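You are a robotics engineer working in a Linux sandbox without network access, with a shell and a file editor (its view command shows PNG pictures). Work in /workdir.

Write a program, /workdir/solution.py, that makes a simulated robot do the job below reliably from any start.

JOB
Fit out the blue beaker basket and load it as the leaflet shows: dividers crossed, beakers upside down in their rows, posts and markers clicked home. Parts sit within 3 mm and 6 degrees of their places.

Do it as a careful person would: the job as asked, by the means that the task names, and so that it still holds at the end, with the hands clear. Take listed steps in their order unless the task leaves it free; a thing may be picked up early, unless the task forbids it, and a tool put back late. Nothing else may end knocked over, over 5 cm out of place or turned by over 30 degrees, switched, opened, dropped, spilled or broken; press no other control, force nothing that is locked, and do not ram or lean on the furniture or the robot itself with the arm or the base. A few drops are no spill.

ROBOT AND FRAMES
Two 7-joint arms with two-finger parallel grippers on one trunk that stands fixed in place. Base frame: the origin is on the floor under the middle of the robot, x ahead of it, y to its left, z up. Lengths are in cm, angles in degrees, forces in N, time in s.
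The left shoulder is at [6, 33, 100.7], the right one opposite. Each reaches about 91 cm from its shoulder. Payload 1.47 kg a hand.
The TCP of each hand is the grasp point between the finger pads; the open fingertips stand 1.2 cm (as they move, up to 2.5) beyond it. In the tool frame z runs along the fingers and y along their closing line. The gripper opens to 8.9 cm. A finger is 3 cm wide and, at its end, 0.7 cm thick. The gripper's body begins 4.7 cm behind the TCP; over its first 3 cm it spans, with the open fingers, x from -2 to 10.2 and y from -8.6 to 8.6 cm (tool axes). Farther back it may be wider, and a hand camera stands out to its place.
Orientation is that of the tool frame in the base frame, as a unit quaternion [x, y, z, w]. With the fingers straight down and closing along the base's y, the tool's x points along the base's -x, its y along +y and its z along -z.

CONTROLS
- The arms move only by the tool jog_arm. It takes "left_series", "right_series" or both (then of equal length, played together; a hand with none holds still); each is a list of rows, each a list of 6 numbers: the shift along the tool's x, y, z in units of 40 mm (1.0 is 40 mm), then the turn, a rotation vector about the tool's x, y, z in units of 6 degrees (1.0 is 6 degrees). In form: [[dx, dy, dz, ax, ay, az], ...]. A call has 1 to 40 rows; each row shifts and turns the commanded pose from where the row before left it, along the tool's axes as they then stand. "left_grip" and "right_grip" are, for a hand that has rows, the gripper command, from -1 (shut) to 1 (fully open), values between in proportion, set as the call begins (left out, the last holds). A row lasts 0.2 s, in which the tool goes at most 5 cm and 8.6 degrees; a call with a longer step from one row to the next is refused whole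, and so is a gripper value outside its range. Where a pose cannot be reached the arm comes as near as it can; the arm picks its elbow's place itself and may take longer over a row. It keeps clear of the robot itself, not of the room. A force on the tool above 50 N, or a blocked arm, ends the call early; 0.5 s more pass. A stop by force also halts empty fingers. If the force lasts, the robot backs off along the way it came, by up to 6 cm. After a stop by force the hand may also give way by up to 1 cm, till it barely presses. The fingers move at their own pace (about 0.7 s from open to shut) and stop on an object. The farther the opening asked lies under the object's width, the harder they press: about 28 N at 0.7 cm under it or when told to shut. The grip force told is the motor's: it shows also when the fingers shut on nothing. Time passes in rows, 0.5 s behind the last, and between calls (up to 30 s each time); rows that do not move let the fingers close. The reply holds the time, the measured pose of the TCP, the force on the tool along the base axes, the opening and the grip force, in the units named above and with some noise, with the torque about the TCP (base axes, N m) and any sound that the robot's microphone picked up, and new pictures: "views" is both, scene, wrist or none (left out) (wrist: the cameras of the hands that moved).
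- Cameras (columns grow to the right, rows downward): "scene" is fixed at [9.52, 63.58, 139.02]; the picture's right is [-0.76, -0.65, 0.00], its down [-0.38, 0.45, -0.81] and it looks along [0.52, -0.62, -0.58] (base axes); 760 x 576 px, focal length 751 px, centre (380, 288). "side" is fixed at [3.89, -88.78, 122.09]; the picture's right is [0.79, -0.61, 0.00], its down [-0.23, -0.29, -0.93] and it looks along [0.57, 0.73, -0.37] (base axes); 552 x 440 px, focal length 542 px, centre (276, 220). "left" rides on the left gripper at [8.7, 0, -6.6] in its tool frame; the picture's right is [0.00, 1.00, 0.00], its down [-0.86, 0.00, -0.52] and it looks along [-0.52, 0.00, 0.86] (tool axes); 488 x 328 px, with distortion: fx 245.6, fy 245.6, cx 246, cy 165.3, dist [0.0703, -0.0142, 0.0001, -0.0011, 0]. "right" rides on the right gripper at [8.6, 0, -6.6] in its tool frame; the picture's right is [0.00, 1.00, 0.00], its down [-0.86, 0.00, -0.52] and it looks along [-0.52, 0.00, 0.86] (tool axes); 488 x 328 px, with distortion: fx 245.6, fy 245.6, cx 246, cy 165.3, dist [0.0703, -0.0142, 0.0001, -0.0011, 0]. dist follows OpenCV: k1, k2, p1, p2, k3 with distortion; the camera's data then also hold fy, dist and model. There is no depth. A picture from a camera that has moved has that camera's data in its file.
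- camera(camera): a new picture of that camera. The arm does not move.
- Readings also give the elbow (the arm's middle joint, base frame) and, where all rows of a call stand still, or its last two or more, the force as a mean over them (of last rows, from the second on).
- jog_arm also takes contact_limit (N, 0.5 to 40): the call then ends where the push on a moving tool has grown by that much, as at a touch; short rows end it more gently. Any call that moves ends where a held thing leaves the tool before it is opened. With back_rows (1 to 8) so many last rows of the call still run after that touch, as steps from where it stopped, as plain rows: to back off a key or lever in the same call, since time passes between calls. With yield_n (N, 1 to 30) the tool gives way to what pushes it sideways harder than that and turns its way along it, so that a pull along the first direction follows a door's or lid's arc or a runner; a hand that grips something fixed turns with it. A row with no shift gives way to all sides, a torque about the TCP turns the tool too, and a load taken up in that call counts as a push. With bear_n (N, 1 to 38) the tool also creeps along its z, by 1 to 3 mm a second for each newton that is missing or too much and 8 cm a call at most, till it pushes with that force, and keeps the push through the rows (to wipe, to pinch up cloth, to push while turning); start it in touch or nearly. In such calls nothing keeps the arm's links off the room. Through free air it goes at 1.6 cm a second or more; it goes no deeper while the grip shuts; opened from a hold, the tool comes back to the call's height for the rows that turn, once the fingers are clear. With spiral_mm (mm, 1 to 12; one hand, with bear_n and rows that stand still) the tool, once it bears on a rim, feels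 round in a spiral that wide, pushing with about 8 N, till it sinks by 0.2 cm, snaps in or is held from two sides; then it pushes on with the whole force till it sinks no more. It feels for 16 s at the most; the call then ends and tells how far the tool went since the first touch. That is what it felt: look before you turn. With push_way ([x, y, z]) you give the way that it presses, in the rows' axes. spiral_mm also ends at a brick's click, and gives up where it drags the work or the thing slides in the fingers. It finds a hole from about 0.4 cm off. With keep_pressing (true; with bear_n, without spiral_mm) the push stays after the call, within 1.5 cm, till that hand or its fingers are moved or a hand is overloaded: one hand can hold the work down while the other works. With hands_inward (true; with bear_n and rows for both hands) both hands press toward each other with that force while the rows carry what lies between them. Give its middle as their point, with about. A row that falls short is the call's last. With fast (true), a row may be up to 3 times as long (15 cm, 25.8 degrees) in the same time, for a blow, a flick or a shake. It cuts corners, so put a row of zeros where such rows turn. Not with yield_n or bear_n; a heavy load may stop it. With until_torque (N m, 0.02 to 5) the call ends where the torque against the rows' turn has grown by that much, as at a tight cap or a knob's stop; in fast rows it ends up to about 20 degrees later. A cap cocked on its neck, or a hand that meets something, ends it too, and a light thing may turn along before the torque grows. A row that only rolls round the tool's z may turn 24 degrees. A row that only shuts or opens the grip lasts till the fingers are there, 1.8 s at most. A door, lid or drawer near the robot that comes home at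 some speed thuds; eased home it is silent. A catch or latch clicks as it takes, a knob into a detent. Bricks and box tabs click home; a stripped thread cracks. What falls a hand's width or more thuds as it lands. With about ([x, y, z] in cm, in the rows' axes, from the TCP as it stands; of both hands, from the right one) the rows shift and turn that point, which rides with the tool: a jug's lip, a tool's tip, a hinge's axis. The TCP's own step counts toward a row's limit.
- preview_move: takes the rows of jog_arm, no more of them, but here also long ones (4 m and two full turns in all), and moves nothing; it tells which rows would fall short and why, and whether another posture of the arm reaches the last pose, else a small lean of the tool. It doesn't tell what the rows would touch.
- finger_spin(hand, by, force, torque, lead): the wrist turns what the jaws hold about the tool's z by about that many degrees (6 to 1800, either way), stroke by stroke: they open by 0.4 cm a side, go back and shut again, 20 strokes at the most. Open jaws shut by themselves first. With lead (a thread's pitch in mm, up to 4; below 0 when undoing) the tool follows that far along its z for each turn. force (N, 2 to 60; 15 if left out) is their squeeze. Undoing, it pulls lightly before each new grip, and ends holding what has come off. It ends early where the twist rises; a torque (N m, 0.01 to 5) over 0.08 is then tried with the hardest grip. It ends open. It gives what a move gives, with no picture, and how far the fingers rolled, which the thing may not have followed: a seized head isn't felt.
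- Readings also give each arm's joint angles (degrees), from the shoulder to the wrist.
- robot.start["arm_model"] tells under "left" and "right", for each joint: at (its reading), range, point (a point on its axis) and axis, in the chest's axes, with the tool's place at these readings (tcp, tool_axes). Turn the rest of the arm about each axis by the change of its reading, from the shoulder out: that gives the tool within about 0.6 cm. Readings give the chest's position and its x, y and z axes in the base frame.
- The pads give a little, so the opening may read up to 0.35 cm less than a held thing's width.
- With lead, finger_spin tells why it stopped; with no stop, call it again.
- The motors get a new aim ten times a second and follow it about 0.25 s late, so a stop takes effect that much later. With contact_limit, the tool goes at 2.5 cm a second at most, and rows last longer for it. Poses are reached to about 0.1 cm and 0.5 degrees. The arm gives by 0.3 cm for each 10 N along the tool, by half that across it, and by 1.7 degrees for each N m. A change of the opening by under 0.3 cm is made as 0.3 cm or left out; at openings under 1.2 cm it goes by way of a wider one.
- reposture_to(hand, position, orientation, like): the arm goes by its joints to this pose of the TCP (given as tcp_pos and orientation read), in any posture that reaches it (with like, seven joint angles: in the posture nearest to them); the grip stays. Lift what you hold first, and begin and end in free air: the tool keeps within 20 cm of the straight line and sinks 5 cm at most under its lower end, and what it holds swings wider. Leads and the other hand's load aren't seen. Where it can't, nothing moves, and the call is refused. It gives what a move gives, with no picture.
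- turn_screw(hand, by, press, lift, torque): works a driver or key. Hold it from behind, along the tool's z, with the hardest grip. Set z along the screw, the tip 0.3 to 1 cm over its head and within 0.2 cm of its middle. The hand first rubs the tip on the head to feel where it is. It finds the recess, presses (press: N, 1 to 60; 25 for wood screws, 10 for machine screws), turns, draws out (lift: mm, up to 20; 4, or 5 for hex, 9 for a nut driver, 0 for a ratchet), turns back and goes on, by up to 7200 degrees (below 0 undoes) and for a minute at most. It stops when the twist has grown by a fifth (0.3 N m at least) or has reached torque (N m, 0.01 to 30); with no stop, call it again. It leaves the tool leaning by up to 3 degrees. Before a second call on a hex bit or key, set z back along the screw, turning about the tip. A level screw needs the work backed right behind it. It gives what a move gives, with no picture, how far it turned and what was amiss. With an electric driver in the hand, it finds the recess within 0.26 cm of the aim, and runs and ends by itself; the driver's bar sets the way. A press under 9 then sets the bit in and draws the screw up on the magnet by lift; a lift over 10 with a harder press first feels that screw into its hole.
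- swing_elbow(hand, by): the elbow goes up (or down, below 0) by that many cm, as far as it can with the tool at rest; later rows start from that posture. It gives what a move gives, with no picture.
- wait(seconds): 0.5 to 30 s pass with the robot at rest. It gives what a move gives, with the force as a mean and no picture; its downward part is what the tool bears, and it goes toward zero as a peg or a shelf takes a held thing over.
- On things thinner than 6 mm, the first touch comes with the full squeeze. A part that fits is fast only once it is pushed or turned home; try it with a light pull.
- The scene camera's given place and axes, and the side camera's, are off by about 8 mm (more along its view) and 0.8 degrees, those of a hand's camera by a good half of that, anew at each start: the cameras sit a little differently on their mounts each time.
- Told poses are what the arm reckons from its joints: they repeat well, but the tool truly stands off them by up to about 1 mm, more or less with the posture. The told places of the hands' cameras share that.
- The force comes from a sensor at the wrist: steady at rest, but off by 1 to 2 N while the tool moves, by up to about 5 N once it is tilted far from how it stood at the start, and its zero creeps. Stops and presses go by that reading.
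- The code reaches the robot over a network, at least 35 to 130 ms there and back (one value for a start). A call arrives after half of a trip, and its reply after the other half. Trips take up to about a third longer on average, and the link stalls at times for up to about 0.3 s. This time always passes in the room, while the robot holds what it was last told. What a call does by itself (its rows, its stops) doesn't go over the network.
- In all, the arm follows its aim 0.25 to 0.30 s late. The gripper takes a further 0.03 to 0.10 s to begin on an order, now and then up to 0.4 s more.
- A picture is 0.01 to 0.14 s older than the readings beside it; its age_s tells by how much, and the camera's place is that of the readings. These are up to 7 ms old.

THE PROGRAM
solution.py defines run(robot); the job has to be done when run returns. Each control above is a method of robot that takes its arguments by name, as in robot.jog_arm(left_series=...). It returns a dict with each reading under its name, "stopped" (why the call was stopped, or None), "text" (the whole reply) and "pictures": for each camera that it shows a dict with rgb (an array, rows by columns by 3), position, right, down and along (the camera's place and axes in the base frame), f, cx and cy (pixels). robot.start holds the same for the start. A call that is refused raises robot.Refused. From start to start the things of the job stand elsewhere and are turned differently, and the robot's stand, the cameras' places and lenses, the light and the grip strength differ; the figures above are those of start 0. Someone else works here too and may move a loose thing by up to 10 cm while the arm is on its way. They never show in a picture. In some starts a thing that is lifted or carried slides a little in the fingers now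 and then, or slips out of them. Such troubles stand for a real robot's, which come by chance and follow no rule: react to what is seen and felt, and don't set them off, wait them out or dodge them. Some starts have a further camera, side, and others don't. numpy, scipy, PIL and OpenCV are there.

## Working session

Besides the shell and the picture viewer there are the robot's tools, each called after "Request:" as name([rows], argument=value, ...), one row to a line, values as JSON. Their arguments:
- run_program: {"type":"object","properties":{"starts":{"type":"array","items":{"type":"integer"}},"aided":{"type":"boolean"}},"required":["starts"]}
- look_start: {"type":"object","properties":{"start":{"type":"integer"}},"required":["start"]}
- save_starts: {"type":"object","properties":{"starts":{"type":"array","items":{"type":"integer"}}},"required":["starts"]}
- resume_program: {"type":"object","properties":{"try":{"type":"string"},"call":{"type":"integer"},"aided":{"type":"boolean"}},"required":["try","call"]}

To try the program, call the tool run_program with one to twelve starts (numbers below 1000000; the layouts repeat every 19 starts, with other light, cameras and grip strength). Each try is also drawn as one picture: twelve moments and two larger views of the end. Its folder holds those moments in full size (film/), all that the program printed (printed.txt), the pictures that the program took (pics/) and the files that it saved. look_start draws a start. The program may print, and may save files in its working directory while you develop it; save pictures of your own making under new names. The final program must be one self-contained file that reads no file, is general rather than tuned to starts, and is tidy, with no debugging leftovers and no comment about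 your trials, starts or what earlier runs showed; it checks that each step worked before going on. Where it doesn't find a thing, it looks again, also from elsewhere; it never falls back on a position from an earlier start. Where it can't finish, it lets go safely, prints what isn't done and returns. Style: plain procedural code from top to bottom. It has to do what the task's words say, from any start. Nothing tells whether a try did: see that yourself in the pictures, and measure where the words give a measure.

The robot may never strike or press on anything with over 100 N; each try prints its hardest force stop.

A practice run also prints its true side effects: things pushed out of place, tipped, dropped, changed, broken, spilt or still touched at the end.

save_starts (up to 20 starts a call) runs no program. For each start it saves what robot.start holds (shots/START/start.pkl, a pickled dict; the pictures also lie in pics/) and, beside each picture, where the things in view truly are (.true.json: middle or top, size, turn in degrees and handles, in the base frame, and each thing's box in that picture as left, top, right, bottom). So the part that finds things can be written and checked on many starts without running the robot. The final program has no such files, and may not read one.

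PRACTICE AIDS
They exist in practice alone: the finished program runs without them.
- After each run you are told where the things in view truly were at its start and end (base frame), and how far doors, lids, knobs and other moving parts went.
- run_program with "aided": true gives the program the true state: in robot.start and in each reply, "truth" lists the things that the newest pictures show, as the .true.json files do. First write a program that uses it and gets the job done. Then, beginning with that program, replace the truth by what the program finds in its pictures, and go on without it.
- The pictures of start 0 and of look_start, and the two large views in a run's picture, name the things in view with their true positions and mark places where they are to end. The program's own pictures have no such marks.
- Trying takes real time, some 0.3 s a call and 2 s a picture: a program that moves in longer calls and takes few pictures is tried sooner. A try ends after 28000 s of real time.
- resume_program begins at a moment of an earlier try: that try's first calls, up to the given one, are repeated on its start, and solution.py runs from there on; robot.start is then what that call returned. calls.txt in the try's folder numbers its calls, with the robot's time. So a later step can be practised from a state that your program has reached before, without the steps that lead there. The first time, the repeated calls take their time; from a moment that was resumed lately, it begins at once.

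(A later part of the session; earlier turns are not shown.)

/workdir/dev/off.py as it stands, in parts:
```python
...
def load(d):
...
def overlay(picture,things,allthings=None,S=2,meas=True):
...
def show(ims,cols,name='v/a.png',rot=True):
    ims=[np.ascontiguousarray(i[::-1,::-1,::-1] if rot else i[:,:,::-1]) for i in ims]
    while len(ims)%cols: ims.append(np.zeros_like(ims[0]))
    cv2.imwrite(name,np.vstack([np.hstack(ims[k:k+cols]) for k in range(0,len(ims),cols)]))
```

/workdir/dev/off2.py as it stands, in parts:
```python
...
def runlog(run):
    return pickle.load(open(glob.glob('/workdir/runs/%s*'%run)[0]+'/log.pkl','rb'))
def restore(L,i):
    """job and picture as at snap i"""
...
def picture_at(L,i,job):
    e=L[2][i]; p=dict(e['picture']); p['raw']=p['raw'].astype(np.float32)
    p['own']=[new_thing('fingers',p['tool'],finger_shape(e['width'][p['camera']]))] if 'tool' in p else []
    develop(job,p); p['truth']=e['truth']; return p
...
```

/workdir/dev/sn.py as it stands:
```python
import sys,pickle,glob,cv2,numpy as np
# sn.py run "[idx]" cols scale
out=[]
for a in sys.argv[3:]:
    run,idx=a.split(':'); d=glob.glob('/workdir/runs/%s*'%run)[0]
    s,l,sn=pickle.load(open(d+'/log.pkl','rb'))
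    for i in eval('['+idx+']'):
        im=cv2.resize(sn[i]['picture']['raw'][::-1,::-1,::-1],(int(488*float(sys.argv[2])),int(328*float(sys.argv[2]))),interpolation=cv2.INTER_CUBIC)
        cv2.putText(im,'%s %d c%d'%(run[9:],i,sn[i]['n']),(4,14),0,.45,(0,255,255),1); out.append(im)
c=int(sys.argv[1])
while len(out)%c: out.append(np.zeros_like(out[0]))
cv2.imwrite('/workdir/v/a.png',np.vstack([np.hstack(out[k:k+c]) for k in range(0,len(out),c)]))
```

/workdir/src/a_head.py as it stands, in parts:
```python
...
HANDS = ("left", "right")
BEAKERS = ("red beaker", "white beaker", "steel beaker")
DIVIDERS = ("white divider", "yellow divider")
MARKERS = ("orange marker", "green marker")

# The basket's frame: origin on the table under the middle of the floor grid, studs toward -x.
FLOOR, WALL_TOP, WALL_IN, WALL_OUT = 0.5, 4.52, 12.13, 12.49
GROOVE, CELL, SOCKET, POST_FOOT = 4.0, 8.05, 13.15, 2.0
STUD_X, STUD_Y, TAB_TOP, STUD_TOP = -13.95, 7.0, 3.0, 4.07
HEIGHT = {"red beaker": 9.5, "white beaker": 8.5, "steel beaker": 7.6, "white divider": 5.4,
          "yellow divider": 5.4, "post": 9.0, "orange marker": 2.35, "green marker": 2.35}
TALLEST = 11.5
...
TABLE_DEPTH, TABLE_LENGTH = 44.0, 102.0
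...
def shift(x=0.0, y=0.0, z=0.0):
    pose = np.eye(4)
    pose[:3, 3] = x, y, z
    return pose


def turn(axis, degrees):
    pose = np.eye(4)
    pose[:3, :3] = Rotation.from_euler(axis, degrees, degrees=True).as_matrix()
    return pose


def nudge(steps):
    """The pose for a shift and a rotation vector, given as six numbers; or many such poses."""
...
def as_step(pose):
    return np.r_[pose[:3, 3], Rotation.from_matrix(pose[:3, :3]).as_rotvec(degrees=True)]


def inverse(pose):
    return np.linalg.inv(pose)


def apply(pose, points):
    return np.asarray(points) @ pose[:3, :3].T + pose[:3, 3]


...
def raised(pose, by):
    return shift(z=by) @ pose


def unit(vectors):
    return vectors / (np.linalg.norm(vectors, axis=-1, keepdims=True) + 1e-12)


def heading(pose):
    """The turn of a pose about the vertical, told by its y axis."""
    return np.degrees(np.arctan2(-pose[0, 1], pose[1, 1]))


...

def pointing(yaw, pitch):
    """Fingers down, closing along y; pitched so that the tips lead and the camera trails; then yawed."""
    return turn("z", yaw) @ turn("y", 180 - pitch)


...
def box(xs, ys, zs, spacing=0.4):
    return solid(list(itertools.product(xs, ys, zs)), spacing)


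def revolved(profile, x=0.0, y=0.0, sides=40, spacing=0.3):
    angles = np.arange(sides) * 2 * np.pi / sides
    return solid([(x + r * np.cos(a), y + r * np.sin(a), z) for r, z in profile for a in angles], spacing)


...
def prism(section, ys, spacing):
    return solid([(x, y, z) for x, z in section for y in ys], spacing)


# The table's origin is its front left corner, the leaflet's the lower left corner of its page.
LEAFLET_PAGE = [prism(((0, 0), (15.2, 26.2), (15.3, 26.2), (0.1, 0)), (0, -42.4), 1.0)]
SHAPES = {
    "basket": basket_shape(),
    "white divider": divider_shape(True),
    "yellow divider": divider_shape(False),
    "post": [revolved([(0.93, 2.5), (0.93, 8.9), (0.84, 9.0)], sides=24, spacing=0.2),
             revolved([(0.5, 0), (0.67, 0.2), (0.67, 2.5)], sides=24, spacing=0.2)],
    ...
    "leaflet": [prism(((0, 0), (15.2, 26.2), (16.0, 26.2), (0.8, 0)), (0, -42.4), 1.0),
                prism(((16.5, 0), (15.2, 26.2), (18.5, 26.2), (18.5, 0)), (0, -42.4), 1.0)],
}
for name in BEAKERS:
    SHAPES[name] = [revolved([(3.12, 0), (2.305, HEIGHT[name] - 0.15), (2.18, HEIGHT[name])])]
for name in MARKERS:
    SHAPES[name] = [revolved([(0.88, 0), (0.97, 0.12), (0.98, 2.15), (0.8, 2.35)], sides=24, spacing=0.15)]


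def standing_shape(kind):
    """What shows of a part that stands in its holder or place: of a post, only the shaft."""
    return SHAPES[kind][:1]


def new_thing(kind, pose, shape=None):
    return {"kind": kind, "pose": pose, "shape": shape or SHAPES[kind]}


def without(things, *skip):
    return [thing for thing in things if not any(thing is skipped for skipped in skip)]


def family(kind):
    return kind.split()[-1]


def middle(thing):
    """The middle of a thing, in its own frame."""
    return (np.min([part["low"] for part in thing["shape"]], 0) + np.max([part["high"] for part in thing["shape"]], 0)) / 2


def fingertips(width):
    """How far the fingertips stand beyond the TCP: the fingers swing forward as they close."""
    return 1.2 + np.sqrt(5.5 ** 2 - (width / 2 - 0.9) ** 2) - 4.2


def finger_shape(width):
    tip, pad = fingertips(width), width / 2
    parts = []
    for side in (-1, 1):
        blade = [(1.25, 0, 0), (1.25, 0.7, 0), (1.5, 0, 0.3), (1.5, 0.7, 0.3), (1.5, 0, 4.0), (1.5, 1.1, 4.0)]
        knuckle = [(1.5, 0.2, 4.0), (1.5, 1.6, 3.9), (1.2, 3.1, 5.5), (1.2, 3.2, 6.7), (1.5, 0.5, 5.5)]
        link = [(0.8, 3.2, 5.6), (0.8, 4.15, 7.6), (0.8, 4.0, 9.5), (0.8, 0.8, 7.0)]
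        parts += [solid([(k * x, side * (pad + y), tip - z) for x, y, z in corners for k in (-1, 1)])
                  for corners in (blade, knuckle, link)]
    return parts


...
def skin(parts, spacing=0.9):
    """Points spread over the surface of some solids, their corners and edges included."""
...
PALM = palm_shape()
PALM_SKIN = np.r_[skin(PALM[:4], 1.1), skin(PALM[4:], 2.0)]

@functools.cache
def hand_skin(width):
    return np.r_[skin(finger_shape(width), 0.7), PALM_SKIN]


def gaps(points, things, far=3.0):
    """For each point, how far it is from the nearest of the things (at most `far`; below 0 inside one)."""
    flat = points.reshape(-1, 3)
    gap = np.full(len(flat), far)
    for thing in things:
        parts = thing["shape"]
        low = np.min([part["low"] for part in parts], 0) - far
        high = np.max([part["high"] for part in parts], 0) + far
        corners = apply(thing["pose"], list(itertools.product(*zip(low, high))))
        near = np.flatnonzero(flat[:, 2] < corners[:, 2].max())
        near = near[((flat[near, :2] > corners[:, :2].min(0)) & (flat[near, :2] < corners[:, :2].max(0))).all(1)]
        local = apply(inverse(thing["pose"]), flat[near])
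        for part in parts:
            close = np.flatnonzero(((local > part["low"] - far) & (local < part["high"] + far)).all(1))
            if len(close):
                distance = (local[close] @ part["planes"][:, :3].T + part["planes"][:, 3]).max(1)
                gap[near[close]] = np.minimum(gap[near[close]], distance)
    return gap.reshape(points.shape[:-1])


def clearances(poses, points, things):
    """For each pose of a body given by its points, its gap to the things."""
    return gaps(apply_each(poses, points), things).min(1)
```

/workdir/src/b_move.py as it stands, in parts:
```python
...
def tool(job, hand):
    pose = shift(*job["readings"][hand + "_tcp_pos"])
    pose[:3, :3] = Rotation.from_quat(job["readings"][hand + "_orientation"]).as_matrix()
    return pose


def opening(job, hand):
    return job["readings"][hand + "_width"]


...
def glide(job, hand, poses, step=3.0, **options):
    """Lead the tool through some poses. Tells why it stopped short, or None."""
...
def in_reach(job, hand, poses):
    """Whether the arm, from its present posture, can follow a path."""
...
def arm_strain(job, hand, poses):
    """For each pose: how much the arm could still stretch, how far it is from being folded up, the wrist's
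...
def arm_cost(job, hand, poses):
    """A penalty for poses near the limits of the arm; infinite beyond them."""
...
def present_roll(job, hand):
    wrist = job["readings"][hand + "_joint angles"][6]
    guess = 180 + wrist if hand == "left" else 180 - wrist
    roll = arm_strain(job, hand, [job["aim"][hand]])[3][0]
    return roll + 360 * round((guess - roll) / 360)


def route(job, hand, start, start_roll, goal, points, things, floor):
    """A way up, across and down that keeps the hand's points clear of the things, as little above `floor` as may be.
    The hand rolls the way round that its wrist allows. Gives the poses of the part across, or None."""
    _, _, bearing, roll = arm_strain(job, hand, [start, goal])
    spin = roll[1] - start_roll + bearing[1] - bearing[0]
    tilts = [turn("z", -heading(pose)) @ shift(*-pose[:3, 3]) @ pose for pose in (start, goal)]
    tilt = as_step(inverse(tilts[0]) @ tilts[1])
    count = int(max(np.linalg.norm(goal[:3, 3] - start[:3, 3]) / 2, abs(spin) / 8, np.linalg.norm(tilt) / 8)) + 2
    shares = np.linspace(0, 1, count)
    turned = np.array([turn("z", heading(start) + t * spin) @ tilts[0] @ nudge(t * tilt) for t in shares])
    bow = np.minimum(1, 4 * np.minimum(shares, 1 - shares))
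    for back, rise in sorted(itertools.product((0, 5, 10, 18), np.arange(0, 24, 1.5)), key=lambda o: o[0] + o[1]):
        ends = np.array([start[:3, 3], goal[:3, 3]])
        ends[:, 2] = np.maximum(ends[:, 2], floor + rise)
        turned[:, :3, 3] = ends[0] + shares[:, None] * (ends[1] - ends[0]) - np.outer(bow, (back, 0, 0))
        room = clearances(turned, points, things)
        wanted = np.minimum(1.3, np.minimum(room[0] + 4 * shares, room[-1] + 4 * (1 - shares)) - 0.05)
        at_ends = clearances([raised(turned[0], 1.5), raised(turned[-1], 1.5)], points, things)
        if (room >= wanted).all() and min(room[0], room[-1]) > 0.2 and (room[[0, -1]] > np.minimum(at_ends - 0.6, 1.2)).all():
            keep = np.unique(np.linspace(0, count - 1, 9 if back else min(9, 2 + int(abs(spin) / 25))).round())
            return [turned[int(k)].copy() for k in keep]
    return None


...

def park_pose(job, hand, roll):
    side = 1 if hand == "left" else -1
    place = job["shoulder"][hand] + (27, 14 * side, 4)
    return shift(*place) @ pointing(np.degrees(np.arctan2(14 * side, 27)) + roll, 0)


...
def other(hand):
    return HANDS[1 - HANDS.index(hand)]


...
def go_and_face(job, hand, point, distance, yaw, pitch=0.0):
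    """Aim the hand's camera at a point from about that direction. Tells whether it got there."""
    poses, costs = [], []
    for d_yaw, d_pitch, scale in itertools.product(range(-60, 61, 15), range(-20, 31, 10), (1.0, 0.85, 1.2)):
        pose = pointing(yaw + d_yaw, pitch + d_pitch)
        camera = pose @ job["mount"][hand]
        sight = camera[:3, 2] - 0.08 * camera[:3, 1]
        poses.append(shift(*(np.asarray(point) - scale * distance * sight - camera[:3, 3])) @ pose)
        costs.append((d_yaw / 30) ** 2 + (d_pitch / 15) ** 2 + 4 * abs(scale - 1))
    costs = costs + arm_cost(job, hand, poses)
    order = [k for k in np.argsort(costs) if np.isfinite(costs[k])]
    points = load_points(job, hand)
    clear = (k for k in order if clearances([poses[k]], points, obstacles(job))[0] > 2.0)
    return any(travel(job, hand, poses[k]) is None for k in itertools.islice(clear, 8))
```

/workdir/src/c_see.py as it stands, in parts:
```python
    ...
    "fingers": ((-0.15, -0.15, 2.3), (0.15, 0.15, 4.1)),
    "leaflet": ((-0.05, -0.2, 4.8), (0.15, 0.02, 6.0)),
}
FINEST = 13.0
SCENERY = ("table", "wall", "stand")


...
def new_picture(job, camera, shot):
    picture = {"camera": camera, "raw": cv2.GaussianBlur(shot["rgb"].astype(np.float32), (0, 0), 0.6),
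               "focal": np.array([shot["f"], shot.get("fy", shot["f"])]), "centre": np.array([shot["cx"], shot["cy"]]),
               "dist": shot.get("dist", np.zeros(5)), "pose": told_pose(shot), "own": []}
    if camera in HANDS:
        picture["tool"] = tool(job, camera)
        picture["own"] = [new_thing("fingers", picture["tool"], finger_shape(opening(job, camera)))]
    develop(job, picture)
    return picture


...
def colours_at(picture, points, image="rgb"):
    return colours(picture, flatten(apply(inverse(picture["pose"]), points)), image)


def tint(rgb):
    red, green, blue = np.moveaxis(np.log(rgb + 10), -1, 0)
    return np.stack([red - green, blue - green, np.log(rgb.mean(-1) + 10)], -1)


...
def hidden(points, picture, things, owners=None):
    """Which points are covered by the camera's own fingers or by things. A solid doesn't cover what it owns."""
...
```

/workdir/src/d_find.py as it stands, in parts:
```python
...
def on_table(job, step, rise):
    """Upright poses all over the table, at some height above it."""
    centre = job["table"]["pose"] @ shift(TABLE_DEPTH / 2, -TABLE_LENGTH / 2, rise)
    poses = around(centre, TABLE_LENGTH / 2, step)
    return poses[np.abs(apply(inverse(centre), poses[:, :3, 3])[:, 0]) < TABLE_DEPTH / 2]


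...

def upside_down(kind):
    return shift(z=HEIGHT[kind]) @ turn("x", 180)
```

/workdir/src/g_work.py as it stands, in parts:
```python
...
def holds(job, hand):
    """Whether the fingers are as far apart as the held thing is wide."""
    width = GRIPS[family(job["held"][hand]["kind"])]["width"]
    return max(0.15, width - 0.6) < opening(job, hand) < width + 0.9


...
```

```bash
cd /workdir && python - <<'E'
exec(open('dev/off2.py').read())
import json
for n in range(19):
    truth=[]
    for f in glob.glob(f'shots/{n}/pics/*.true.json'):
        j=json.load(open(f)); j=j if isinstance(j,list) else j.get('things',j.get('truth'))
        for t in j:
            if 'centre' in t and not any(t['name']==u['name'] and t['centre']==u['centre'] for u in truth): truth.append(t)
    if n==0: print(sorted({t['name'] for t in truth}))
    B=np.array([t['centre'][:2] for t in truth if t['name'] in BEAKERS]); c=[t for t in truth if t['name']=='beaker basket'][0]
    D=(B[:,None]-B[None]).reshape(-1,2); D=D[(np.linalg.norm(D,axis=1)>1)&(np.linalg.norm(D,axis=1)<10)]
    a=np.degrees(np.angle((D@[1,1j])**4).mean()/4)
    P=[t for t in truth if t['name']=='stacking post']; R=[t for t in truth if 'divider' in t['name']]
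    print(n,'basket',c['centre'][:2],c['yaw'],'tray',len(B),B.mean(0)-c['centre'][:2],'%.1f'%a,'post',np.mean([p['centre'][:2] for p in P],0)-c['centre'][:2],P[0]['yaw'],'rack',np.mean([p['centre'][:2] for p in R],0)-c['centre'][:2],R[0]['yaw'])
E
python dev/sn.py 2 1.3 008_start35:-12,-11,-10,-9,-8,-7
```

```text
['beaker basket', 'red beaker', 'stacking post', 'steel beaker', 'white beaker', 'white divider', 'yellow divider']
0 basket [61.8, -5.0] -90.0 tray 9 [ 5.07 28.97] -0.3 post [-14.5  38.1] 85.0 rack [ -9.92 -34.05] -85.0
1 basket [56.8, 0.0] -90.0 tray 9 [ 4.77 28.87] -1.6 post [-14.1  37.4] 90.0 rack [ -9.8  -35.02] -75.0
2 basket [56.8, 5.0] -90.0 tray 9 [ 5.8 29.5] 0.0 post [-12.75  37.9 ] 91.0 rack [ -6.6 -36.9] -90.0
3 basket [51.8, 5.0] -90.0 tray 9 [ 5.8 29.5] 0.0 post [-12.9  37.5] 87.0 rack [-10.4 -31. ] -81.0
4 basket [51.8, 5.0] -90.0 tray 9 [ 5.3 29.2] 2.5 post [-14.1  37.4] 90.0 rack [-10.7  -31.95] -89.0
5 basket [55.3, -9.6] -89.0 tray 9 [ 7.43 28.97] 0.3 post [-11.95  37.  ] 88.0 rack [ -7.4 -36. ] -75.0
6 basket [53.0, 0.9] -90.0 tray 9 [ 4.6 28.6] 0.0 post [-14.8  37.6] 85.0 rack [ -8.8  -38.07] -86.0
7 basket [61.8, 5.0] -90.0 tray 9 [ 6.57 29.9 ] 0.5 post [-13.   36.5] 89.0 rack [ -8.8  -36.15] -89.0
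8 basket [51.8, 5.0] -90.0 tray 9 [ 6.  29.4] 0.0 post [-14.2  37.8] 88.0 rack [ -8.8  -28.95] -88.0
9 basket [51.8, 10.0] -90.0 tray 9 [ 5.8 29.5] 0.0 post [-14.1  37.4] 90.0 rack [ -9.6  -32.38] -105.0
10 basket [61.8, 10.0] -90.0 tray 9 [ 5.8 29.5] 0.0 post [-13.45  38.  ] 89.0 rack [-10.48 -30.32] -82.0
11 basket [66.8, 0.0] -90.0 tray 9 [ 6.33 28.53] -0.3 post [-14.1  37.4] 90.0 rack [ -9.35 -37.02] -98.0
12 basket [61.8, -5.0] -90.0 tray 9 [ 5.8 29.5] 0.0 post [-13.95  37.3 ] 94.0 rack [ -9.2 -33.5] -74.0
13 basket [51.8, 10.0] -90.0 tray 9 [ 5.8 29.5] 0.0 post [-16.1  38.2] 99.0 rack [ -7.67 -34.15] -96.0
14 basket [56.8, 0.0] -90.0 tray 9 [ 5.  29.2] -1.3 post [-14.1  37.4] 90.0 rack [-10.67 -36.22] -79.0
15 basket [51.8, 5.0] -90.0 tray 9 [ 6.12 29.23] -1.6 post [-14.35  37.6 ] 89.0 rack [ -9.07 -34.  ] -105.0
16 basket [51.8, -10.0] -90.0 tray 9 [ 5.8 29.5] 0.0 post [-14.1  37.4] 90.0 rack [ -8.9  -35.42] -107.0
17 basket [61.8, -5.0] -90.0 tray 9 [ 4.79 28.84] 2.0 post [-14.1  37.4] 90.0 rack [ -8.6 -35.9] -90.0
18 basket [40.8, -4.2] -90.0 tray 9 [ 8.7 28.6] 0.0 post [-13.1  36.6] 90.0 rack [ -6.  -35.9] -84.0
```

View /workdir/v/a.png

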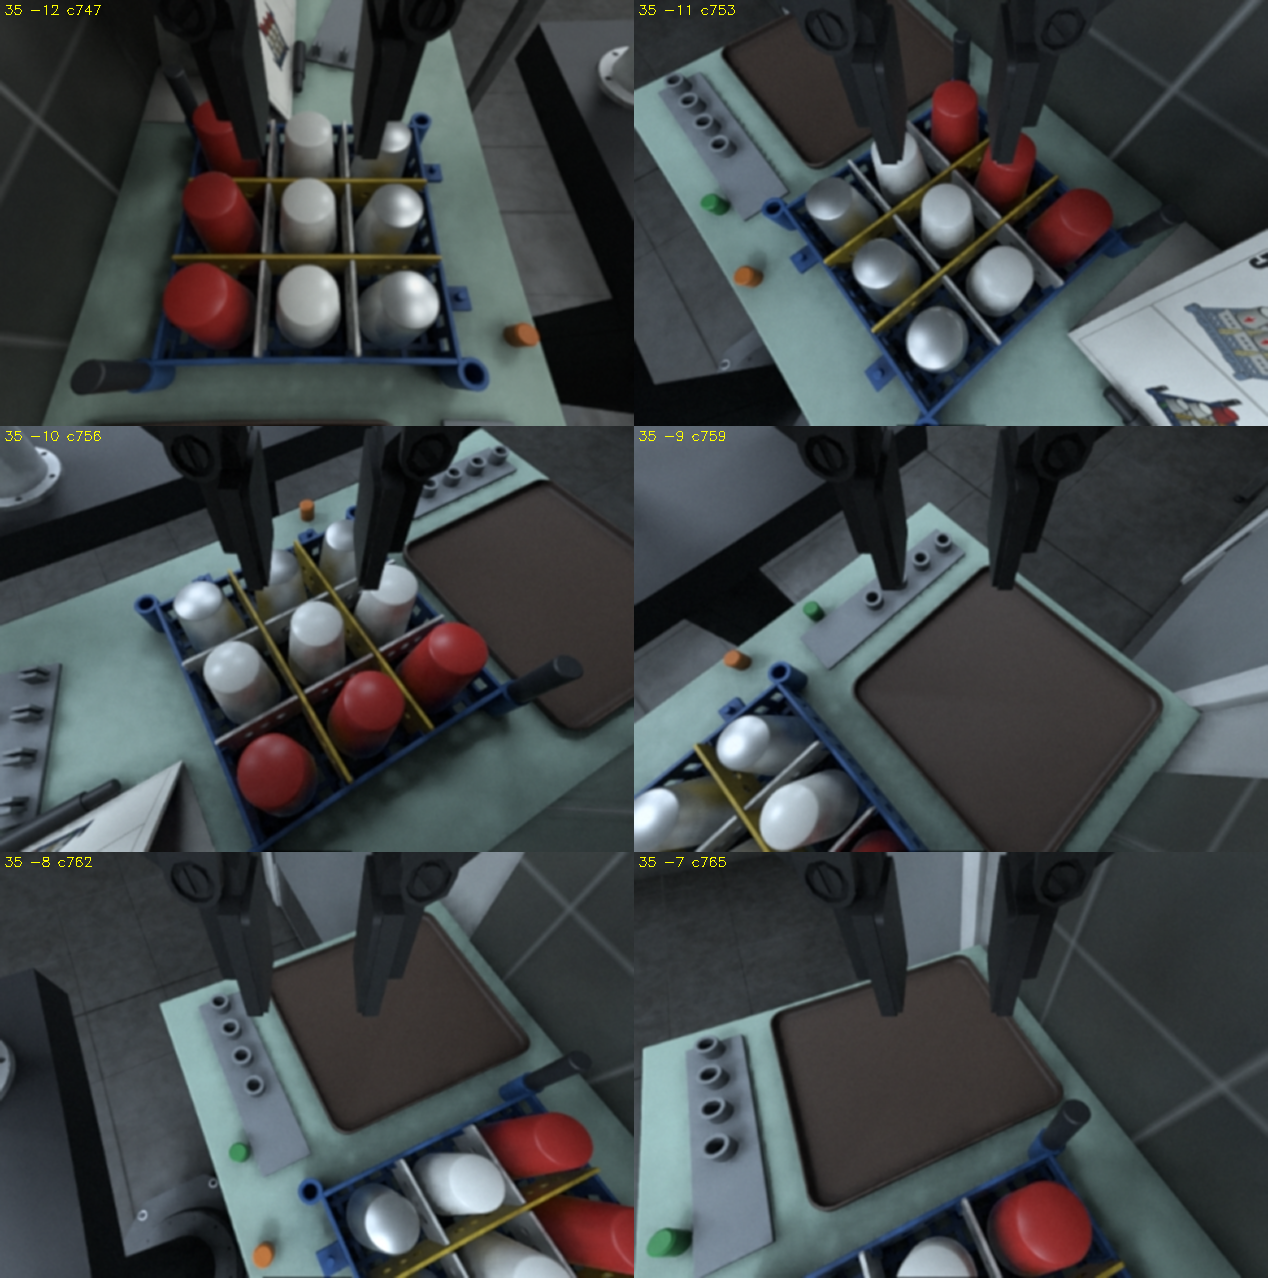

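```bash
cd /workdir && mkdir -p old && cp -r src old/src_v1 && python - <<'E'
import re
p='src/a_head.py'; s=open(p).read()
s=s.replace('''MARKERS = ("orange marker", "green marker")
''','''MARKERS = ("orange marker", "green marker")
PARTS = BEAKERS + ("post",) + DIVIDERS[::-1] + MARKERS
''')
s=s.replace('''def pointing(yaw, pitch):''','''def apart(first, second):
    """The angle between some directions and others."""
    return np.degrees(np.arccos(np.clip(np.sum(first * second, -1), -1, 1)))


def pointing(yaw, pitch):''')
s=s.replace('''# The table's origin is its front left corner, the leaflet's the lower left corner of its page.
''','''# The table's origin is its front left corner, the leaflet's the lower left corner of its page. That of the rack,
# the tray and the holder lies amid the feet of the parts that wait on them.
''')
s=s.replace('''                prism(((16.5, 0), (15.2, 26.2), (18.5, 26.2), (18.5, 0)), (0, -42.4), 1.0)],
}''','''                prism(((16.5, 0), (15.2, 26.2), (18.5, 26.2), (18.5, 0)), (0, -42.4), 1.0)],
    "rack": [box((-7.5, 7.5), (-10, 10), (-0.6, -0.1))]
    + [box((x - 0.55, x + 0.55), (y - 0.6, y + 0.6), (0, 2.0)) for x in (-6, -2, 2, 6) for y in (-8.5, 8.5)],
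    "tray": [box((-13.3, 13.3), (-12.3, 12.3), (-0.4, -0.1))]
    + [box((12.9 * side, 13.4 * side), (-12.3, 12.3), (-0.4, 0.8)) for side in (-1, 1)]
    + [box((-13.3, 13.3), (11.9 * side, 12.4 * side), (-0.4, 0.8)) for side in (-1, 1)],
    "holder": [box((-3, 3), (-15.3, 8.7), (-0.6, -0.1))]
    + [revolved([(1.1, 0), (1.1, 1.8)], 0, y, 12) for y in (-6.3, -2.1, 2.1, 6.3)],
}''')
s=s.replace('''def standing_shape(kind):
    """What shows of a part that stands in its holder or place: of a post, only the shaft."""
    return SHAPES[kind][:1]


''','')
s=s.replace('''def fingertips(width):''','''def position(thing):
    return apply(thing["pose"], middle(thing))


def upside_down(kind):
    return shift(z=HEIGHT[kind]) @ turn("x", 180)


def fingertips(width):''')
s=s.replace('''def finger_shape(width):''','''@functools.cache
def finger_shape(width):''')
s=s.replace('''def gaps(points''','''@functools.cache
def part_skin(kind):
    return skin(SHAPES[kind], 0.6)


def hand_at(pose, width):
    return new_thing("hand", pose, finger_shape(round(width, 1)) + PALM)


def gaps(points''')
open(p,'w').write(s)
p='src/d_find.py'; s=open(p).read()
s=s.replace('''

def upside_down(kind):
    return shift(z=HEIGHT[kind]) @ turn("x", 180)
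''','')
open(p,'w').write(s)
E
cat > dev/u5.py <<'E'
exec(open('dev/off.py').read())
def standing_shape(k): return SHAPES[k]
exec(open('dev/off2.py').read().split('\n',1)[1])
def stand_under(parts):
    feet = np.array([part["pose"][:3, 3] for part in parts])
    steps = (feet[:, None] - feet) @ (1, 1j, 0)
    return shift(*feet.mean(0)) @ turn("z", np.degrees(np.angle((steps[np.abs(steps) < 10] ** 4).sum())) / 4)
for k in ('rack','tray','holder'): COLOURS[k]=COLOURS['post']
ims=[]
for run,idx in (('008_start35',(-8,-7,-6,-5)),('008_start20',(-1,-4))):
    L=runlog(run); job,_=restore(L,11)
    S=[new_thing(n,stand_under([t for t in job['things'] if family(t['kind'])==f])) for f,n in (('divider','rack'),('beaker','tray'),('post','holder'))]
    for i in idx:
        p=picture_at(L,i,job); ims.append(overlay(p,S,S,S=2)[::1])
        for t in S:
            pts=apply(t['pose'],np.c_[np.random.uniform(-2.5,2.5,60),np.random.uniform(-14,-8,60) if t['kind']=='holder' else np.random.uniform(-7,7,60),np.zeros(60)])
            c=colours_at(p,pts[~hidden(pts,p,[])]); c=c[np.isfinite(c[:,0])]
            if len(c)>20: print(run,i,t['kind'],np.percentile(tint(c),[15,50,85],axis=0).T.round(2).tolist())
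show([cv2.resize(i,None,fx=.7,fy=.7,interpolation=cv2.INTER_AREA) for i in ims],2)
E
python dev/u5.py
```

```text
008_start35 -8 tray [[0.14, 0.15, 0.16], [-0.14, -0.13, -0.12], [4.11, 4.13, 4.14]]
008_start35 -8 holder [[-0.05, -0.04, -0.04], [-0.0, -0.0, 0.0], [4.85, 4.87, 4.9]]
008_start35 -7 tray [[0.14, 0.14, 0.15], [-0.13, -0.12, -0.11], [4.15, 4.18, 4.22]]
008_start35 -7 holder [[-0.04, -0.04, -0.04], [-0.01, -0.01, -0.0], [4.91, 4.93, 4.95]]
008_start35 -6 rack [[-0.03, -0.02, -0.02], [-0.01, -0.01, -0.0], [4.78, 4.86, 4.95]]
008_start35 -5 rack [[-0.03, -0.03, -0.02], [-0.01, -0.0, 0.0], [4.94, 5.08, 5.1]]
008_start20 -1 holder [[-0.05, -0.05, -0.04], [-0.01, -0.01, -0.0], [4.86, 4.91, 4.92]]
008_start20 -4 rack [[-0.04, -0.04, -0.03], [-0.01, -0.0, -0.0], [4.98, 5.01, 5.02]]
008_start20 -4 tray [[0.14, 0.16, 0.17], [-0.15, -0.14, -0.12], [3.98, 4.0, 4.02]]
```

View /workdir/v/a.png

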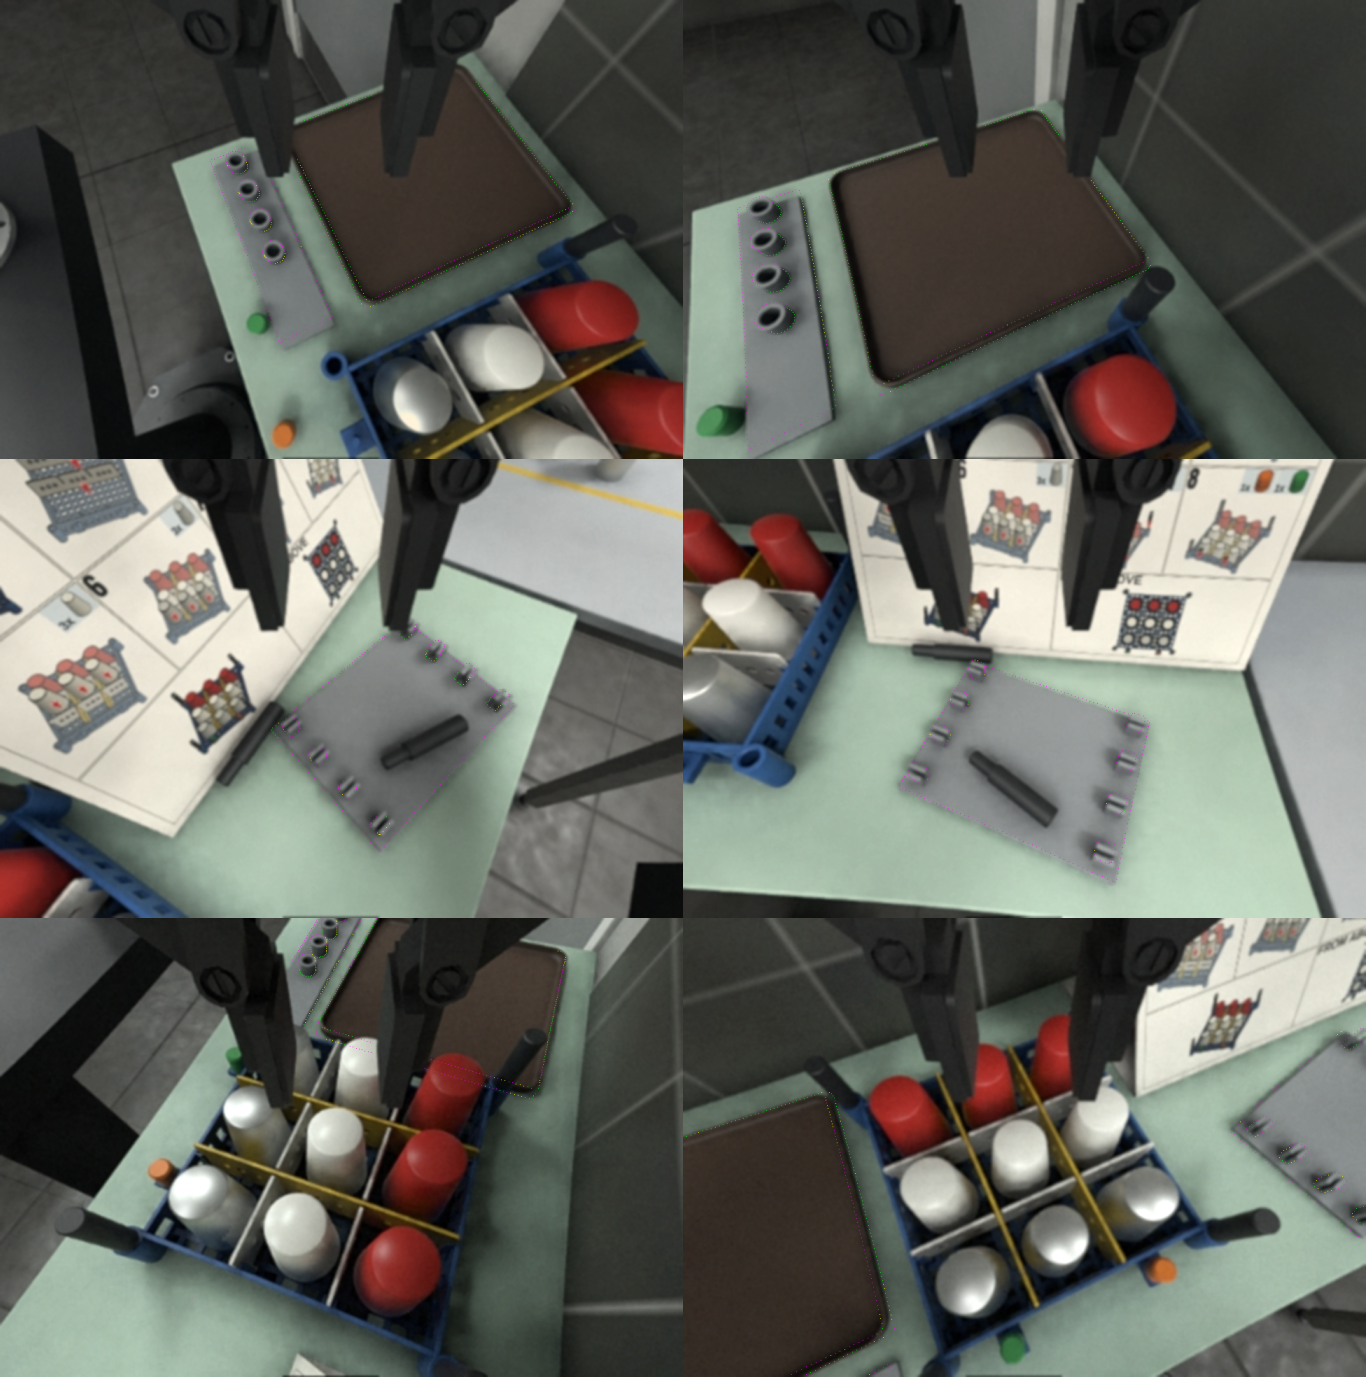

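```bash
cd /workdir && python - <<'E'
p='src/b_move.py'; s=open(p).read()
a=s.index('def route('); b=s.index('def park_pose(')
s=s[:a]+'''def routes(job, hand, start, goal, points, things, floor):
    """Ways up, across and down that keep the hand's points clear of the things, the lowest above `floor` and the
    straightest first. The hand rolls the way round that its wrist allows. Each is told by its poses across."""
    _, _, bearing, roll = arm_strain(job, hand, [start, goal])
    spin = roll[1] - present_roll(job, hand) + bearing[1] - bearing[0]
    tilts = [turn("z", -heading(pose)) @ shift(*-pose[:3, 3]) @ pose for pose in (start, goal)]
    tilt = as_step(inverse(tilts[0]) @ tilts[1])
    count = int(max(np.linalg.norm(goal[:3, 3] - start[:3, 3]) / 16, abs(spin) / 50, np.linalg.norm(tilt) / 50)) + 1
    shares = np.linspace(0, 1, 8 * count + 1)
    timings = {0: shares, 2: 1 - (1 - shares) ** 2, 2.1: shares ** 2}
    bow = np.minimum(1, 4 * np.minimum(shares, 1 - shares))
    detour = 0.5 if job["held"][hand] is None else 1.5
    choices = itertools.product(np.arange(0, 24, 1.0), (0, 5, -5, 10, 18), timings)
    for rise, back, timing in sorted(choices, key=lambda o: o[0] + detour * abs(o[1]) + o[2]):
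        ends = np.array([start[:3, 3], goal[:3, 3]])
        ends[:, 2] = np.maximum(ends[:, 2], floor + rise)
        path = nudge(np.outer(timings[timing], (0, 0, 0, 0, 0, spin))) @ turn("z", heading(start)) @ tilts[0]
        path = path @ nudge(np.outer(timings[timing], tilt))
        path[:, :3, 3] = ends[0] + shares[:, None] * (ends[1] - ends[0]) - np.outer(bow, (back, 0, 0))
        stretch, fold = arm_strain(job, hand, path)[:2]
        if min(stretch.min(), fold.min()) < min(0, stretch[0], fold[0]) or clearances(path, points[::12], things).min() < 0.2:
            continue
        room = clearances(path, points, things)
        wanted = np.minimum(1.3, np.minimum(room[0] + 4 * shares, room[-1] + 4 * (1 - shares)) - 0.05)
        higher = clearances(raised(path[[0, -1]], 1.5), points, things)
        if (room >= wanted).all() and (room[[0, -1]] > np.clip(higher - 0.6, 0.2, 1.2)).all():
            plain = not back and not timing and abs(spin) < 25 and np.linalg.norm(tilt) < 25
            yield list(path[::8 * count if plain else count])


def load_points(job, hand):
    """The hand's points, with those of what it holds."""
    points = hand_skin(round(opening(job, hand), 1))
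    thing = job["held"][hand]
    if thing is not None:
        points = np.r_[points, apply(thing["in hand"], part_skin(thing["kind"]))]
    return points


def obstacles(job, hand):
    """What a hand has to keep clear of."""
    return without(job["things"], job["held"][hand]) + [hand_at(tool(job, other(hand)), opening(job, other(hand)))]


def travel(job, hand, goal):
    """Take the hand to a pose by a clear way: above everything if it is empty, and low if it carries something.
    Tells what went wrong, or None."""
    start, points = job["aim"][hand], load_points(job, hand)
    floors = [min(start[2, 3], goal[2, 3])]
    if job["held"][hand] is None:
        hanging = max(pose[2, 3] - apply(pose, points)[:, 2].min() for pose in (start, goal))
        floors.insert(0, max(floors[0], job["level"] + TALLEST + hanging))
    for floor in floors:
        for across in itertools.islice(routes(job, hand, start, goal, points, obstacles(job, hand), floor), 0, 9, 3):
            if in_reach(job, hand, across + [goal]):
                legs = [leg for leg, before in zip((across[:1], across[1:], [goal]), (start, across[0], across[-1]))
                        if not np.allclose(leg[-1], before, atol=0.01)]
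                return next(filter(None, (glide(job, hand, leg) for leg in legs)), None)
    return "no clear way within reach"


'''+s[b:]
s=s.replace('''clearances([poses[k]], points, obstacles(job))[0]''','''clearances([poses[k]], points, obstacles(job, hand))[0]''')
s=s.replace('''    return any(travel(job, hand, poses[k]) is None for k in itertools.islice(clear, 8))

''','''    return any(travel(job, hand, poses[k]) is None for k in itertools.islice(clear, 6))
''')
open(p,'w').write(s)

p='src/c_see.py'; s=open(p).read()
s=s.replace('''    "leaflet": ((-0.05, -0.2, 4.8), (0.15, 0.02, 6.0)),
''','''    "leaflet": ((-0.05, -0.2, 4.8), (0.15, 0.02, 6.0)),
    "rack": ((-0.07, -0.03, 4.4), (0.0, 0.03, 5.3)),
    "holder": ((-0.07, -0.03, 4.4), (0.0, 0.03, 5.3)),
    "tray": ((0.1, -0.18, 3.4), (0.2, -0.08, 4.5)),
''')
s=s.replace('SCENERY = ("table", "wall", "stand")','SCENERY = ("table", "wall", "blanket")')
s=s.replace('finger_shape(opening(job, camera)))]','finger_shape(round(opening(job, camera), 1)))]')
open(p,'w').write(s)
E
cat > src/e_plan.py <<'E'


# ---------------------------------------------------------------- planning grips

# How high above its place a part is held for a last look, and how far off the hand stops before it takes one.
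HOVER = {"divider": 6.8, "beaker": 6.8, "post": 4.0, "marker": 4.0}
APPROACH = 6.5
# For round parts: how far from an end the fingers cross the axis, how far their tips reach beyond it, and how far
# they may stand to one side of it. The first of each is the best.
ROUND_GRIPS = {"beaker": ((1.8, 0.9), (0.9,), ()),
               "post": ((2.8, 1.2), (1.1, 0.5, 0.0), (-0.5, 0.5)),
               "marker": ((0.8, 0.45), (0.7, 0.35, 0.0), (-0.35, 0.35, -0.7, 0.7))}


def places():
    """What goes where in the basket's frame, in the leaflet's order."""
    wanted = [("white divider", shift(x, 0, FLOOR) @ turn("z", 90)) for x in (GROOVE, -GROOVE)]
    wanted += [("yellow divider", shift(0, y, FLOOR)) for y in (-GROOVE, GROOVE)]
    wanted += [(kind, shift(x, y, FLOOR)) for kind, x in zip(BEAKERS, (CELL, 0, -CELL)) for y in (-CELL, 0, CELL)]
    wanted += [("post", shift(x, y, POST_FOOT)) for x in (SOCKET, -SOCKET) for y in (-SOCKET, SOCKET)]
    wanted += [(kind, shift(STUD_X, y, TAB_TOP)) for kind, y in zip(MARKERS, (-STUD_Y, STUD_Y))]
    return [{"kind": kind, "pose": pose, "thing": None, "tries": 0} for kind, pose in wanted]


def round_holds(kind):
    """Ways to take a round part across its axis: the pose of the point between the fingertips, a cost,
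    and whether the part can be put into the basket so."""
    depths, beyonds, asides = ROUND_GRIPS[family(kind)]
    top = HEIGHT[kind]
    heights = {top - depths[0]: 0, top - depths[1]: 0.9, top / 2: 0.3, depths[0]: 0.4, depths[1]: 1.0}
    for pitch, height, (rank, beyond) in itertools.product(range(-180, 180, 5), heights, enumerate(beyonds)):
        placing = abs(pitch) <= 60 and height >= top / 2
        if placing and (rank == 0 or abs(pitch) >= 30) or pitch % 15 == 0:
            for aside in (0,) + (asides if placing and rank == 0 and height > top / 2 else ()):
                tips = shift(aside, 0, height) @ pointing(0, pitch) @ shift(z=beyond)
                yield tips, heights[height] + 0.5 * rank + 0.7 * abs(aside), placing


def divider_holds(kind):
    """Ways to take a divider, told as for a round part: by its faces over any edge, or by its two long edges."""
    top = HEIGHT[kind]
    edges = [(shift(x, 0, top), abs(x) / 3, abs(x) <= 2) for x in (0, -2, 2, -6.5, 6.5, -9.5, 9.5)]
    edges += [(upside_down(kind) @ shift(x, 0, top), 0.3 + abs(x) / 8, False) for x in (0, -3.5, 3.5, -7, 7, -10, 10)]
    edges += [(shift(12.03 * way, 0, top / 2) @ turn("y", 90 * way), 1.5, False) for way in (-1, 1)]
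    for (edge, cost, placing), (depth, shallow) in itertools.product(edges, ((3.0, 0), (1.2, 0.9), (0.2, 2.0))):
        for pitch in range(-45, 46, 5 if placing else 15):
            yield edge @ shift(z=-depth) @ pointing(0, pitch) @ shift(z=1.1), cost + shallow, placing and depth > 1
    for x, side, pitch, beyond in itertools.product((0, -3.5, 3.5, -7, 7, -10, 10), (-90, 90), range(-40, 41, 20), (1.3, 0.45)):
        yield shift(x, 0, top / 2) @ turn("x", side) @ pointing(0, pitch) @ shift(z=beyond), 1.5 - beyond / 2, False


@functools.cache
def grips(kind):
    """All the ways to take a part. Each has the tool's pose in the part's frame, and the fingers' widths."""
    found = []
    for tips, cost, placing in (divider_holds if kind in DIVIDERS else round_holds)(kind):
        local = apply(inverse(tips), part_skin(kind))
        between = local[(np.abs(local[:, 0]) < 1.4) & (local[:, 2] < 0)]
        width = round(2 * np.abs(between[:, 1]).max(), 1)
        pose = tips @ shift(z=-fingertips(width))
        if between[:, 2].min() > -6.0 and clearances([pose], PALM_SKIN, [new_thing(kind, np.eye(4))])[0] > 0.6:
            found.append({"pose": pose, "width": width, "open": round(max(width + 1.3, 2.2), 1), "cost": cost, "placing": placing})
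    return found


@functools.cache
def twists(kind, step=10):
    """The turns about its own axis that leave a part as it was."""
    return np.array([turn("z", angle) for angle in range(0, 360, 180 if kind in DIVIDERS else step)])


def backed(tools, by):
    """Tool poses drawn back from what they grip: as nearly straight up as open fingers can slide along it."""
    tools = np.array(tools)
    closing = tools[..., :3, 1]
    way = (0, 0, 1) - closing * closing[..., 2:] - 2 * np.abs(closing[..., 2:]) * tools[..., :3, 2]
    tools[..., :3, 3] += by * unit(way)
    return tools


def tilt_cost(tools):
    tilt = apart(tools[..., :3, 2], np.array((0, 0, -1)))
    return np.where(tilt < 62, 0.5 * (tilt / 28) ** 2, np.inf)


def stances(job, hand, thing, poses, grip, things, tight=False):
    """The ways for a hand to come to a grip on a part that has one of some poses, and to go again. If it is `tight`,
    the fingertips may touch what it lies on. Gives the part's pose turned to suit each, its cost, and the wrist's roll."""
    poses = (np.asarray(poses)[:, None] @ twists(thing["kind"])).reshape(-1, 4, 4)
    tools = poses @ grip["pose"]
    lever = poses[:, :3, :3] @ (middle(thing) - apply(grip["pose"], (0, 0, fingertips(grip["width"]) - 1)))
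    costs = (tilt_cost(tools) + 0.15 * np.linalg.norm(lever[:, :2], axis=1)
             + np.maximum(arm_cost(job, hand, tools), arm_cost(job, hand, backed(tools, APPROACH))))
    for failed in job["failed"]:
        costs += 4 * ((np.linalg.norm(tools[:, :3, 3] - failed[:3, 3], axis=1) < 1.5) & (np.abs(tools[:, :3, 1] @ failed[:3, 1]) > 0.9))
    points, room = hand_skin(grip["open"]), np.full(len(tools), 9.0)
    first, least = (0.4, 0.08) if tight else (0, 0.25)
    for some, back, rise in [(points[::9], first, 0)] + [(points, back, 0) for back in (first, 1.5, 3.5, APPROACH)] + [(points, APPROACH, 3)]:
        left = np.isfinite(costs) & (room > least)
        if left.any():
            room[left] = np.minimum(room[left], clearances(raised(backed(tools[left], back), rise), some, things))
    costs = costs + np.where(room > least, np.maximum(1.3 - room, 0) ** 2, np.inf)
    usable = np.isfinite(costs)
    return poses[usable], costs[usable], arm_strain(job, hand, tools)[3][usable]


def least_tilt_cost(kind, poses, grip):
    return tilt_cost(np.asarray(poses)[:, None] @ twists(kind) @ grip["pose"]).min()


def ways_to_take(job, hand, thing, grip, things):
    return stances(job, hand, thing, [thing["pose"]], grip, without(things, thing), "views" in thing)


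def plan_move(job, choices, goals, things, hands=HANDS, placing=True):
    """The best way for one hand to take one of some parts and set it down at one of some poses, or None."""
    best, kind = {"cost": np.inf}, choices[0]["kind"]
    at_goal = things if len(choices) > 1 else without(things, choices[0])
    bounds = [(grip["cost"] + least_tilt_cost(kind, [thing["pose"] for thing in choices], grip), least_tilt_cost(kind, goals, grip), grip)
              for grip in grips(kind) if grip["placing"] or not placing]
    for (to_take, to_put, grip), hand in itertools.product(sorted(bounds, key=lambda bound: bound[0] + bound[1]), hands):
        if to_take + to_put + 0.3 >= best["cost"]:
            break
        ends, end_costs, end_rolls = stances(job, hand, choices[0], goals, grip, at_goal, not placing)
        for thing in choices if len(ends) and to_take + end_costs.min() < best["cost"] else ():
            starts, start_costs, rolls = ways_to_take(job, hand, thing, grip, things)
            costs = (grip["cost"] + (start_costs + np.abs(rolls - present_roll(job, hand)) / 900)[:, None] + end_costs
                     + np.abs(rolls[:, None] - end_rolls) / 400 + np.linalg.norm(ends[:, :3, 3] - position(thing), axis=1) / 100)
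            if costs.size and costs.min() < best["cost"]:
                first, last = np.unravel_index(costs.argmin(), costs.shape)
                best = {"cost": costs.min(), "hand": hand, "thing": thing, "grip": grip, "start": starts[first], "end": ends[last]}
    return best if np.isfinite(best["cost"]) else None


def picks(job, thing, things):
    """All the ways to pick a part up, the best first."""
    found = []
    for grip, hand in itertools.product(grips(thing["kind"]), HANDS):
        if np.isfinite(least_tilt_cost(thing["kind"], [thing["pose"]], grip)):
            starts, costs, _ = ways_to_take(job, hand, thing, grip, things)
            if len(costs):
                found.append({"cost": grip["cost"] + costs.min(), "hand": hand, "thing": thing, "grip": grip,
                              "start": starts[costs.argmin()]})
    return sorted(found, key=lambda pick: pick["cost"])


def finishing_grips(job, hand, thing, goal):
    """The good grips with which a hand can put a part into its place, each with the whole cost of that."""
    found = []
    for grip in grips(thing["kind"]):
        if grip["placing"] and grip["cost"] < 1.0 and least_tilt_cost(thing["kind"], [goal], grip) < 1.4:
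            costs = stances(job, hand, thing, [goal], grip, without(job["things"], thing))[1]
            if len(costs):
                found.append((grip["cost"] + costs.min(), grip))
    return found


def second_grips(kind, held, width, offers):
    """Of some grips and their costs, those that the other hand can take on a part while the first holds it with the
    tool's pose `held` in the part's frame. Gives each with its pose turned to suit, the best first."""
    giver, found = [hand_at(held, width)], []
    for cost, grip in offers:
        tools = twists(kind, 30) @ grip["pose"]
        angles = apart(tools[:, :3, 2], held[:3, 2])
        room = np.where(np.abs(angles - 90) < 26, 9.0, 0)
        for step, ahead, away in ((9, 0, 0), (1, 0, 0), (1, 2, 0), (1, 4.5, 0), (1, 0, 2), (1, 0, 4.5)):
            left = room > 0.4
            if left.any():
                moved = shift(*(away * held[:3, 2])) @ tools[left] @ shift(z=-ahead)
                room[left] = np.minimum(room[left], clearances(moved, hand_skin(grip["open"])[::step], giver))
        costs = cost + np.maximum(1.5 - room, 0) ** 2 + ((angles - 85) / 25) ** 2
        found += [(costs[k], {**grip, "pose": tools[k]}) for k in np.flatnonzero(room > 0.4)]
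    return sorted(found, key=lambda pair: pair[0])


def meetings(job, thing, tools):
    """Poses low over the table at which both hands can hold a part, given their poses in its frame; the best first."""
    left, right = (tools[hand][:3, 2] for hand in HANDS)
    up, side = -unit(left + right), unit(right - left)
    frame = shift(*(tools["left"][:3, 3] + tools["right"][:3, 3]) / 2)
    frame[:3, :3] = np.c_[np.cross(side, up), side, up]
    choices = np.array(list(itertools.product((9, 15, 21), (-24, -12, 0, 12, 24), (7, 10, 13, 16, 19, 23), (-30, 0, 30), (0, -15))))
    poses = np.array([shift(job["table"]["pose"][0, 3] + x, y, job["level"] + z) @ turn("z", yaw) @ turn("y", pitch)
                      for x, y, z, yaw, pitch in choices]) @ inverse(frame)
    costs = choices[:, 2] / 6 + np.abs(choices[:, 3]) / 60 + np.abs(choices[:, 4]) / 30 + np.abs(choices[:, 0] - 15) / 12
    for hand in HANDS:
        costs += tilt_cost(poses @ tools[hand]) / 3
        costs += np.maximum(*(arm_cost(job, hand, poses @ tools[hand] @ shift(z=-back)) for back in (0, APPROACH)))
    points = np.concatenate([apply(tools[hand], hand_skin(6.0)[::3]) for hand in HANDS] + [part_skin(thing["kind"])[::3]])
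    for k in np.argsort(costs)[:np.isfinite(costs).sum()]:
        if clearances([poses[k]], points, without(job["things"], thing))[0] > 2.2:
            yield poses[k]


def plan_pass(job, hand, thing, held, width, finishing, twice):
    """A grip for the other hand on a part that this one holds, with which it can put the part into its place or,
    if `twice` is allowed, hand it back for that. Gives the grip, or None."""
    kind = thing["kind"]
    offers = [(grip["cost"], grip) for grip in grips(kind) if grip["cost"] < 1.3][::3] if twice else finishing[other(hand)]
    for _, grip in second_grips(kind, held, width, offers)[:12]:
        if next(meetings(job, thing, {hand: held, other(hand): grip["pose"]}), None) is not None:
            if not twice or plan_pass(job, other(hand), thing, grip["pose"], grip["open"], finishing, False):
                return grip
    return None


def plan_relay(job, thing, goal):
    """A way to pick a part up from which it can be passed from hand to hand and then put into its place, or None."""
    finishing = {hand: finishing_grips(job, hand, thing, goal) for hand in HANDS}
    ways = picks(job, thing, job["things"])
    for twice, count in ((False, 40), (True, 6)):
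        for way in [way for way in ways if finishing[way["hand"] if twice else other(way["hand"])]][:count]:
            if plan_pass(job, way["hand"], thing, way["grip"]["pose"], way["grip"]["open"], finishing, twice):
                return {**way, "finishing": finishing}
    return None


def spots(job, thing):
    """Free level places on the tray and the table for a part to stand on, the nearest first."""
    poses = on_table(job, 2.5, 0)
    inset = apply(inverse(job["table"]["pose"]), poses[:, :3, 3])
    poses = poses[(inset[:, 0] > 7) & (np.abs(inset[:, 1] + TABLE_LENGTH / 2) < TABLE_LENGTH / 2 - 7)]
    for tray in [thing for thing in job["things"] if thing["kind"] == "tray"]:
        poses = np.r_[poses, [tray["pose"] @ shift(x, y) for x in (-9, 0, 9) for y in (-8.3, 0, 8.3)]]
    radius = max(thing["shape"][0]["high"][0] + 0.4, 2.5)
    column = skin([revolved([(radius, 0.2), (radius + 1, 4), (radius + 1, 10)], sides=12)], 1.5)
    poses = poses[clearances(poses, column, without(job["things"], thing)) > 0.1]
    return poses[np.argsort(np.linalg.norm(poses[:, :3, 3] - position(thing), axis=1))]
E
```

```text
(no output)
```

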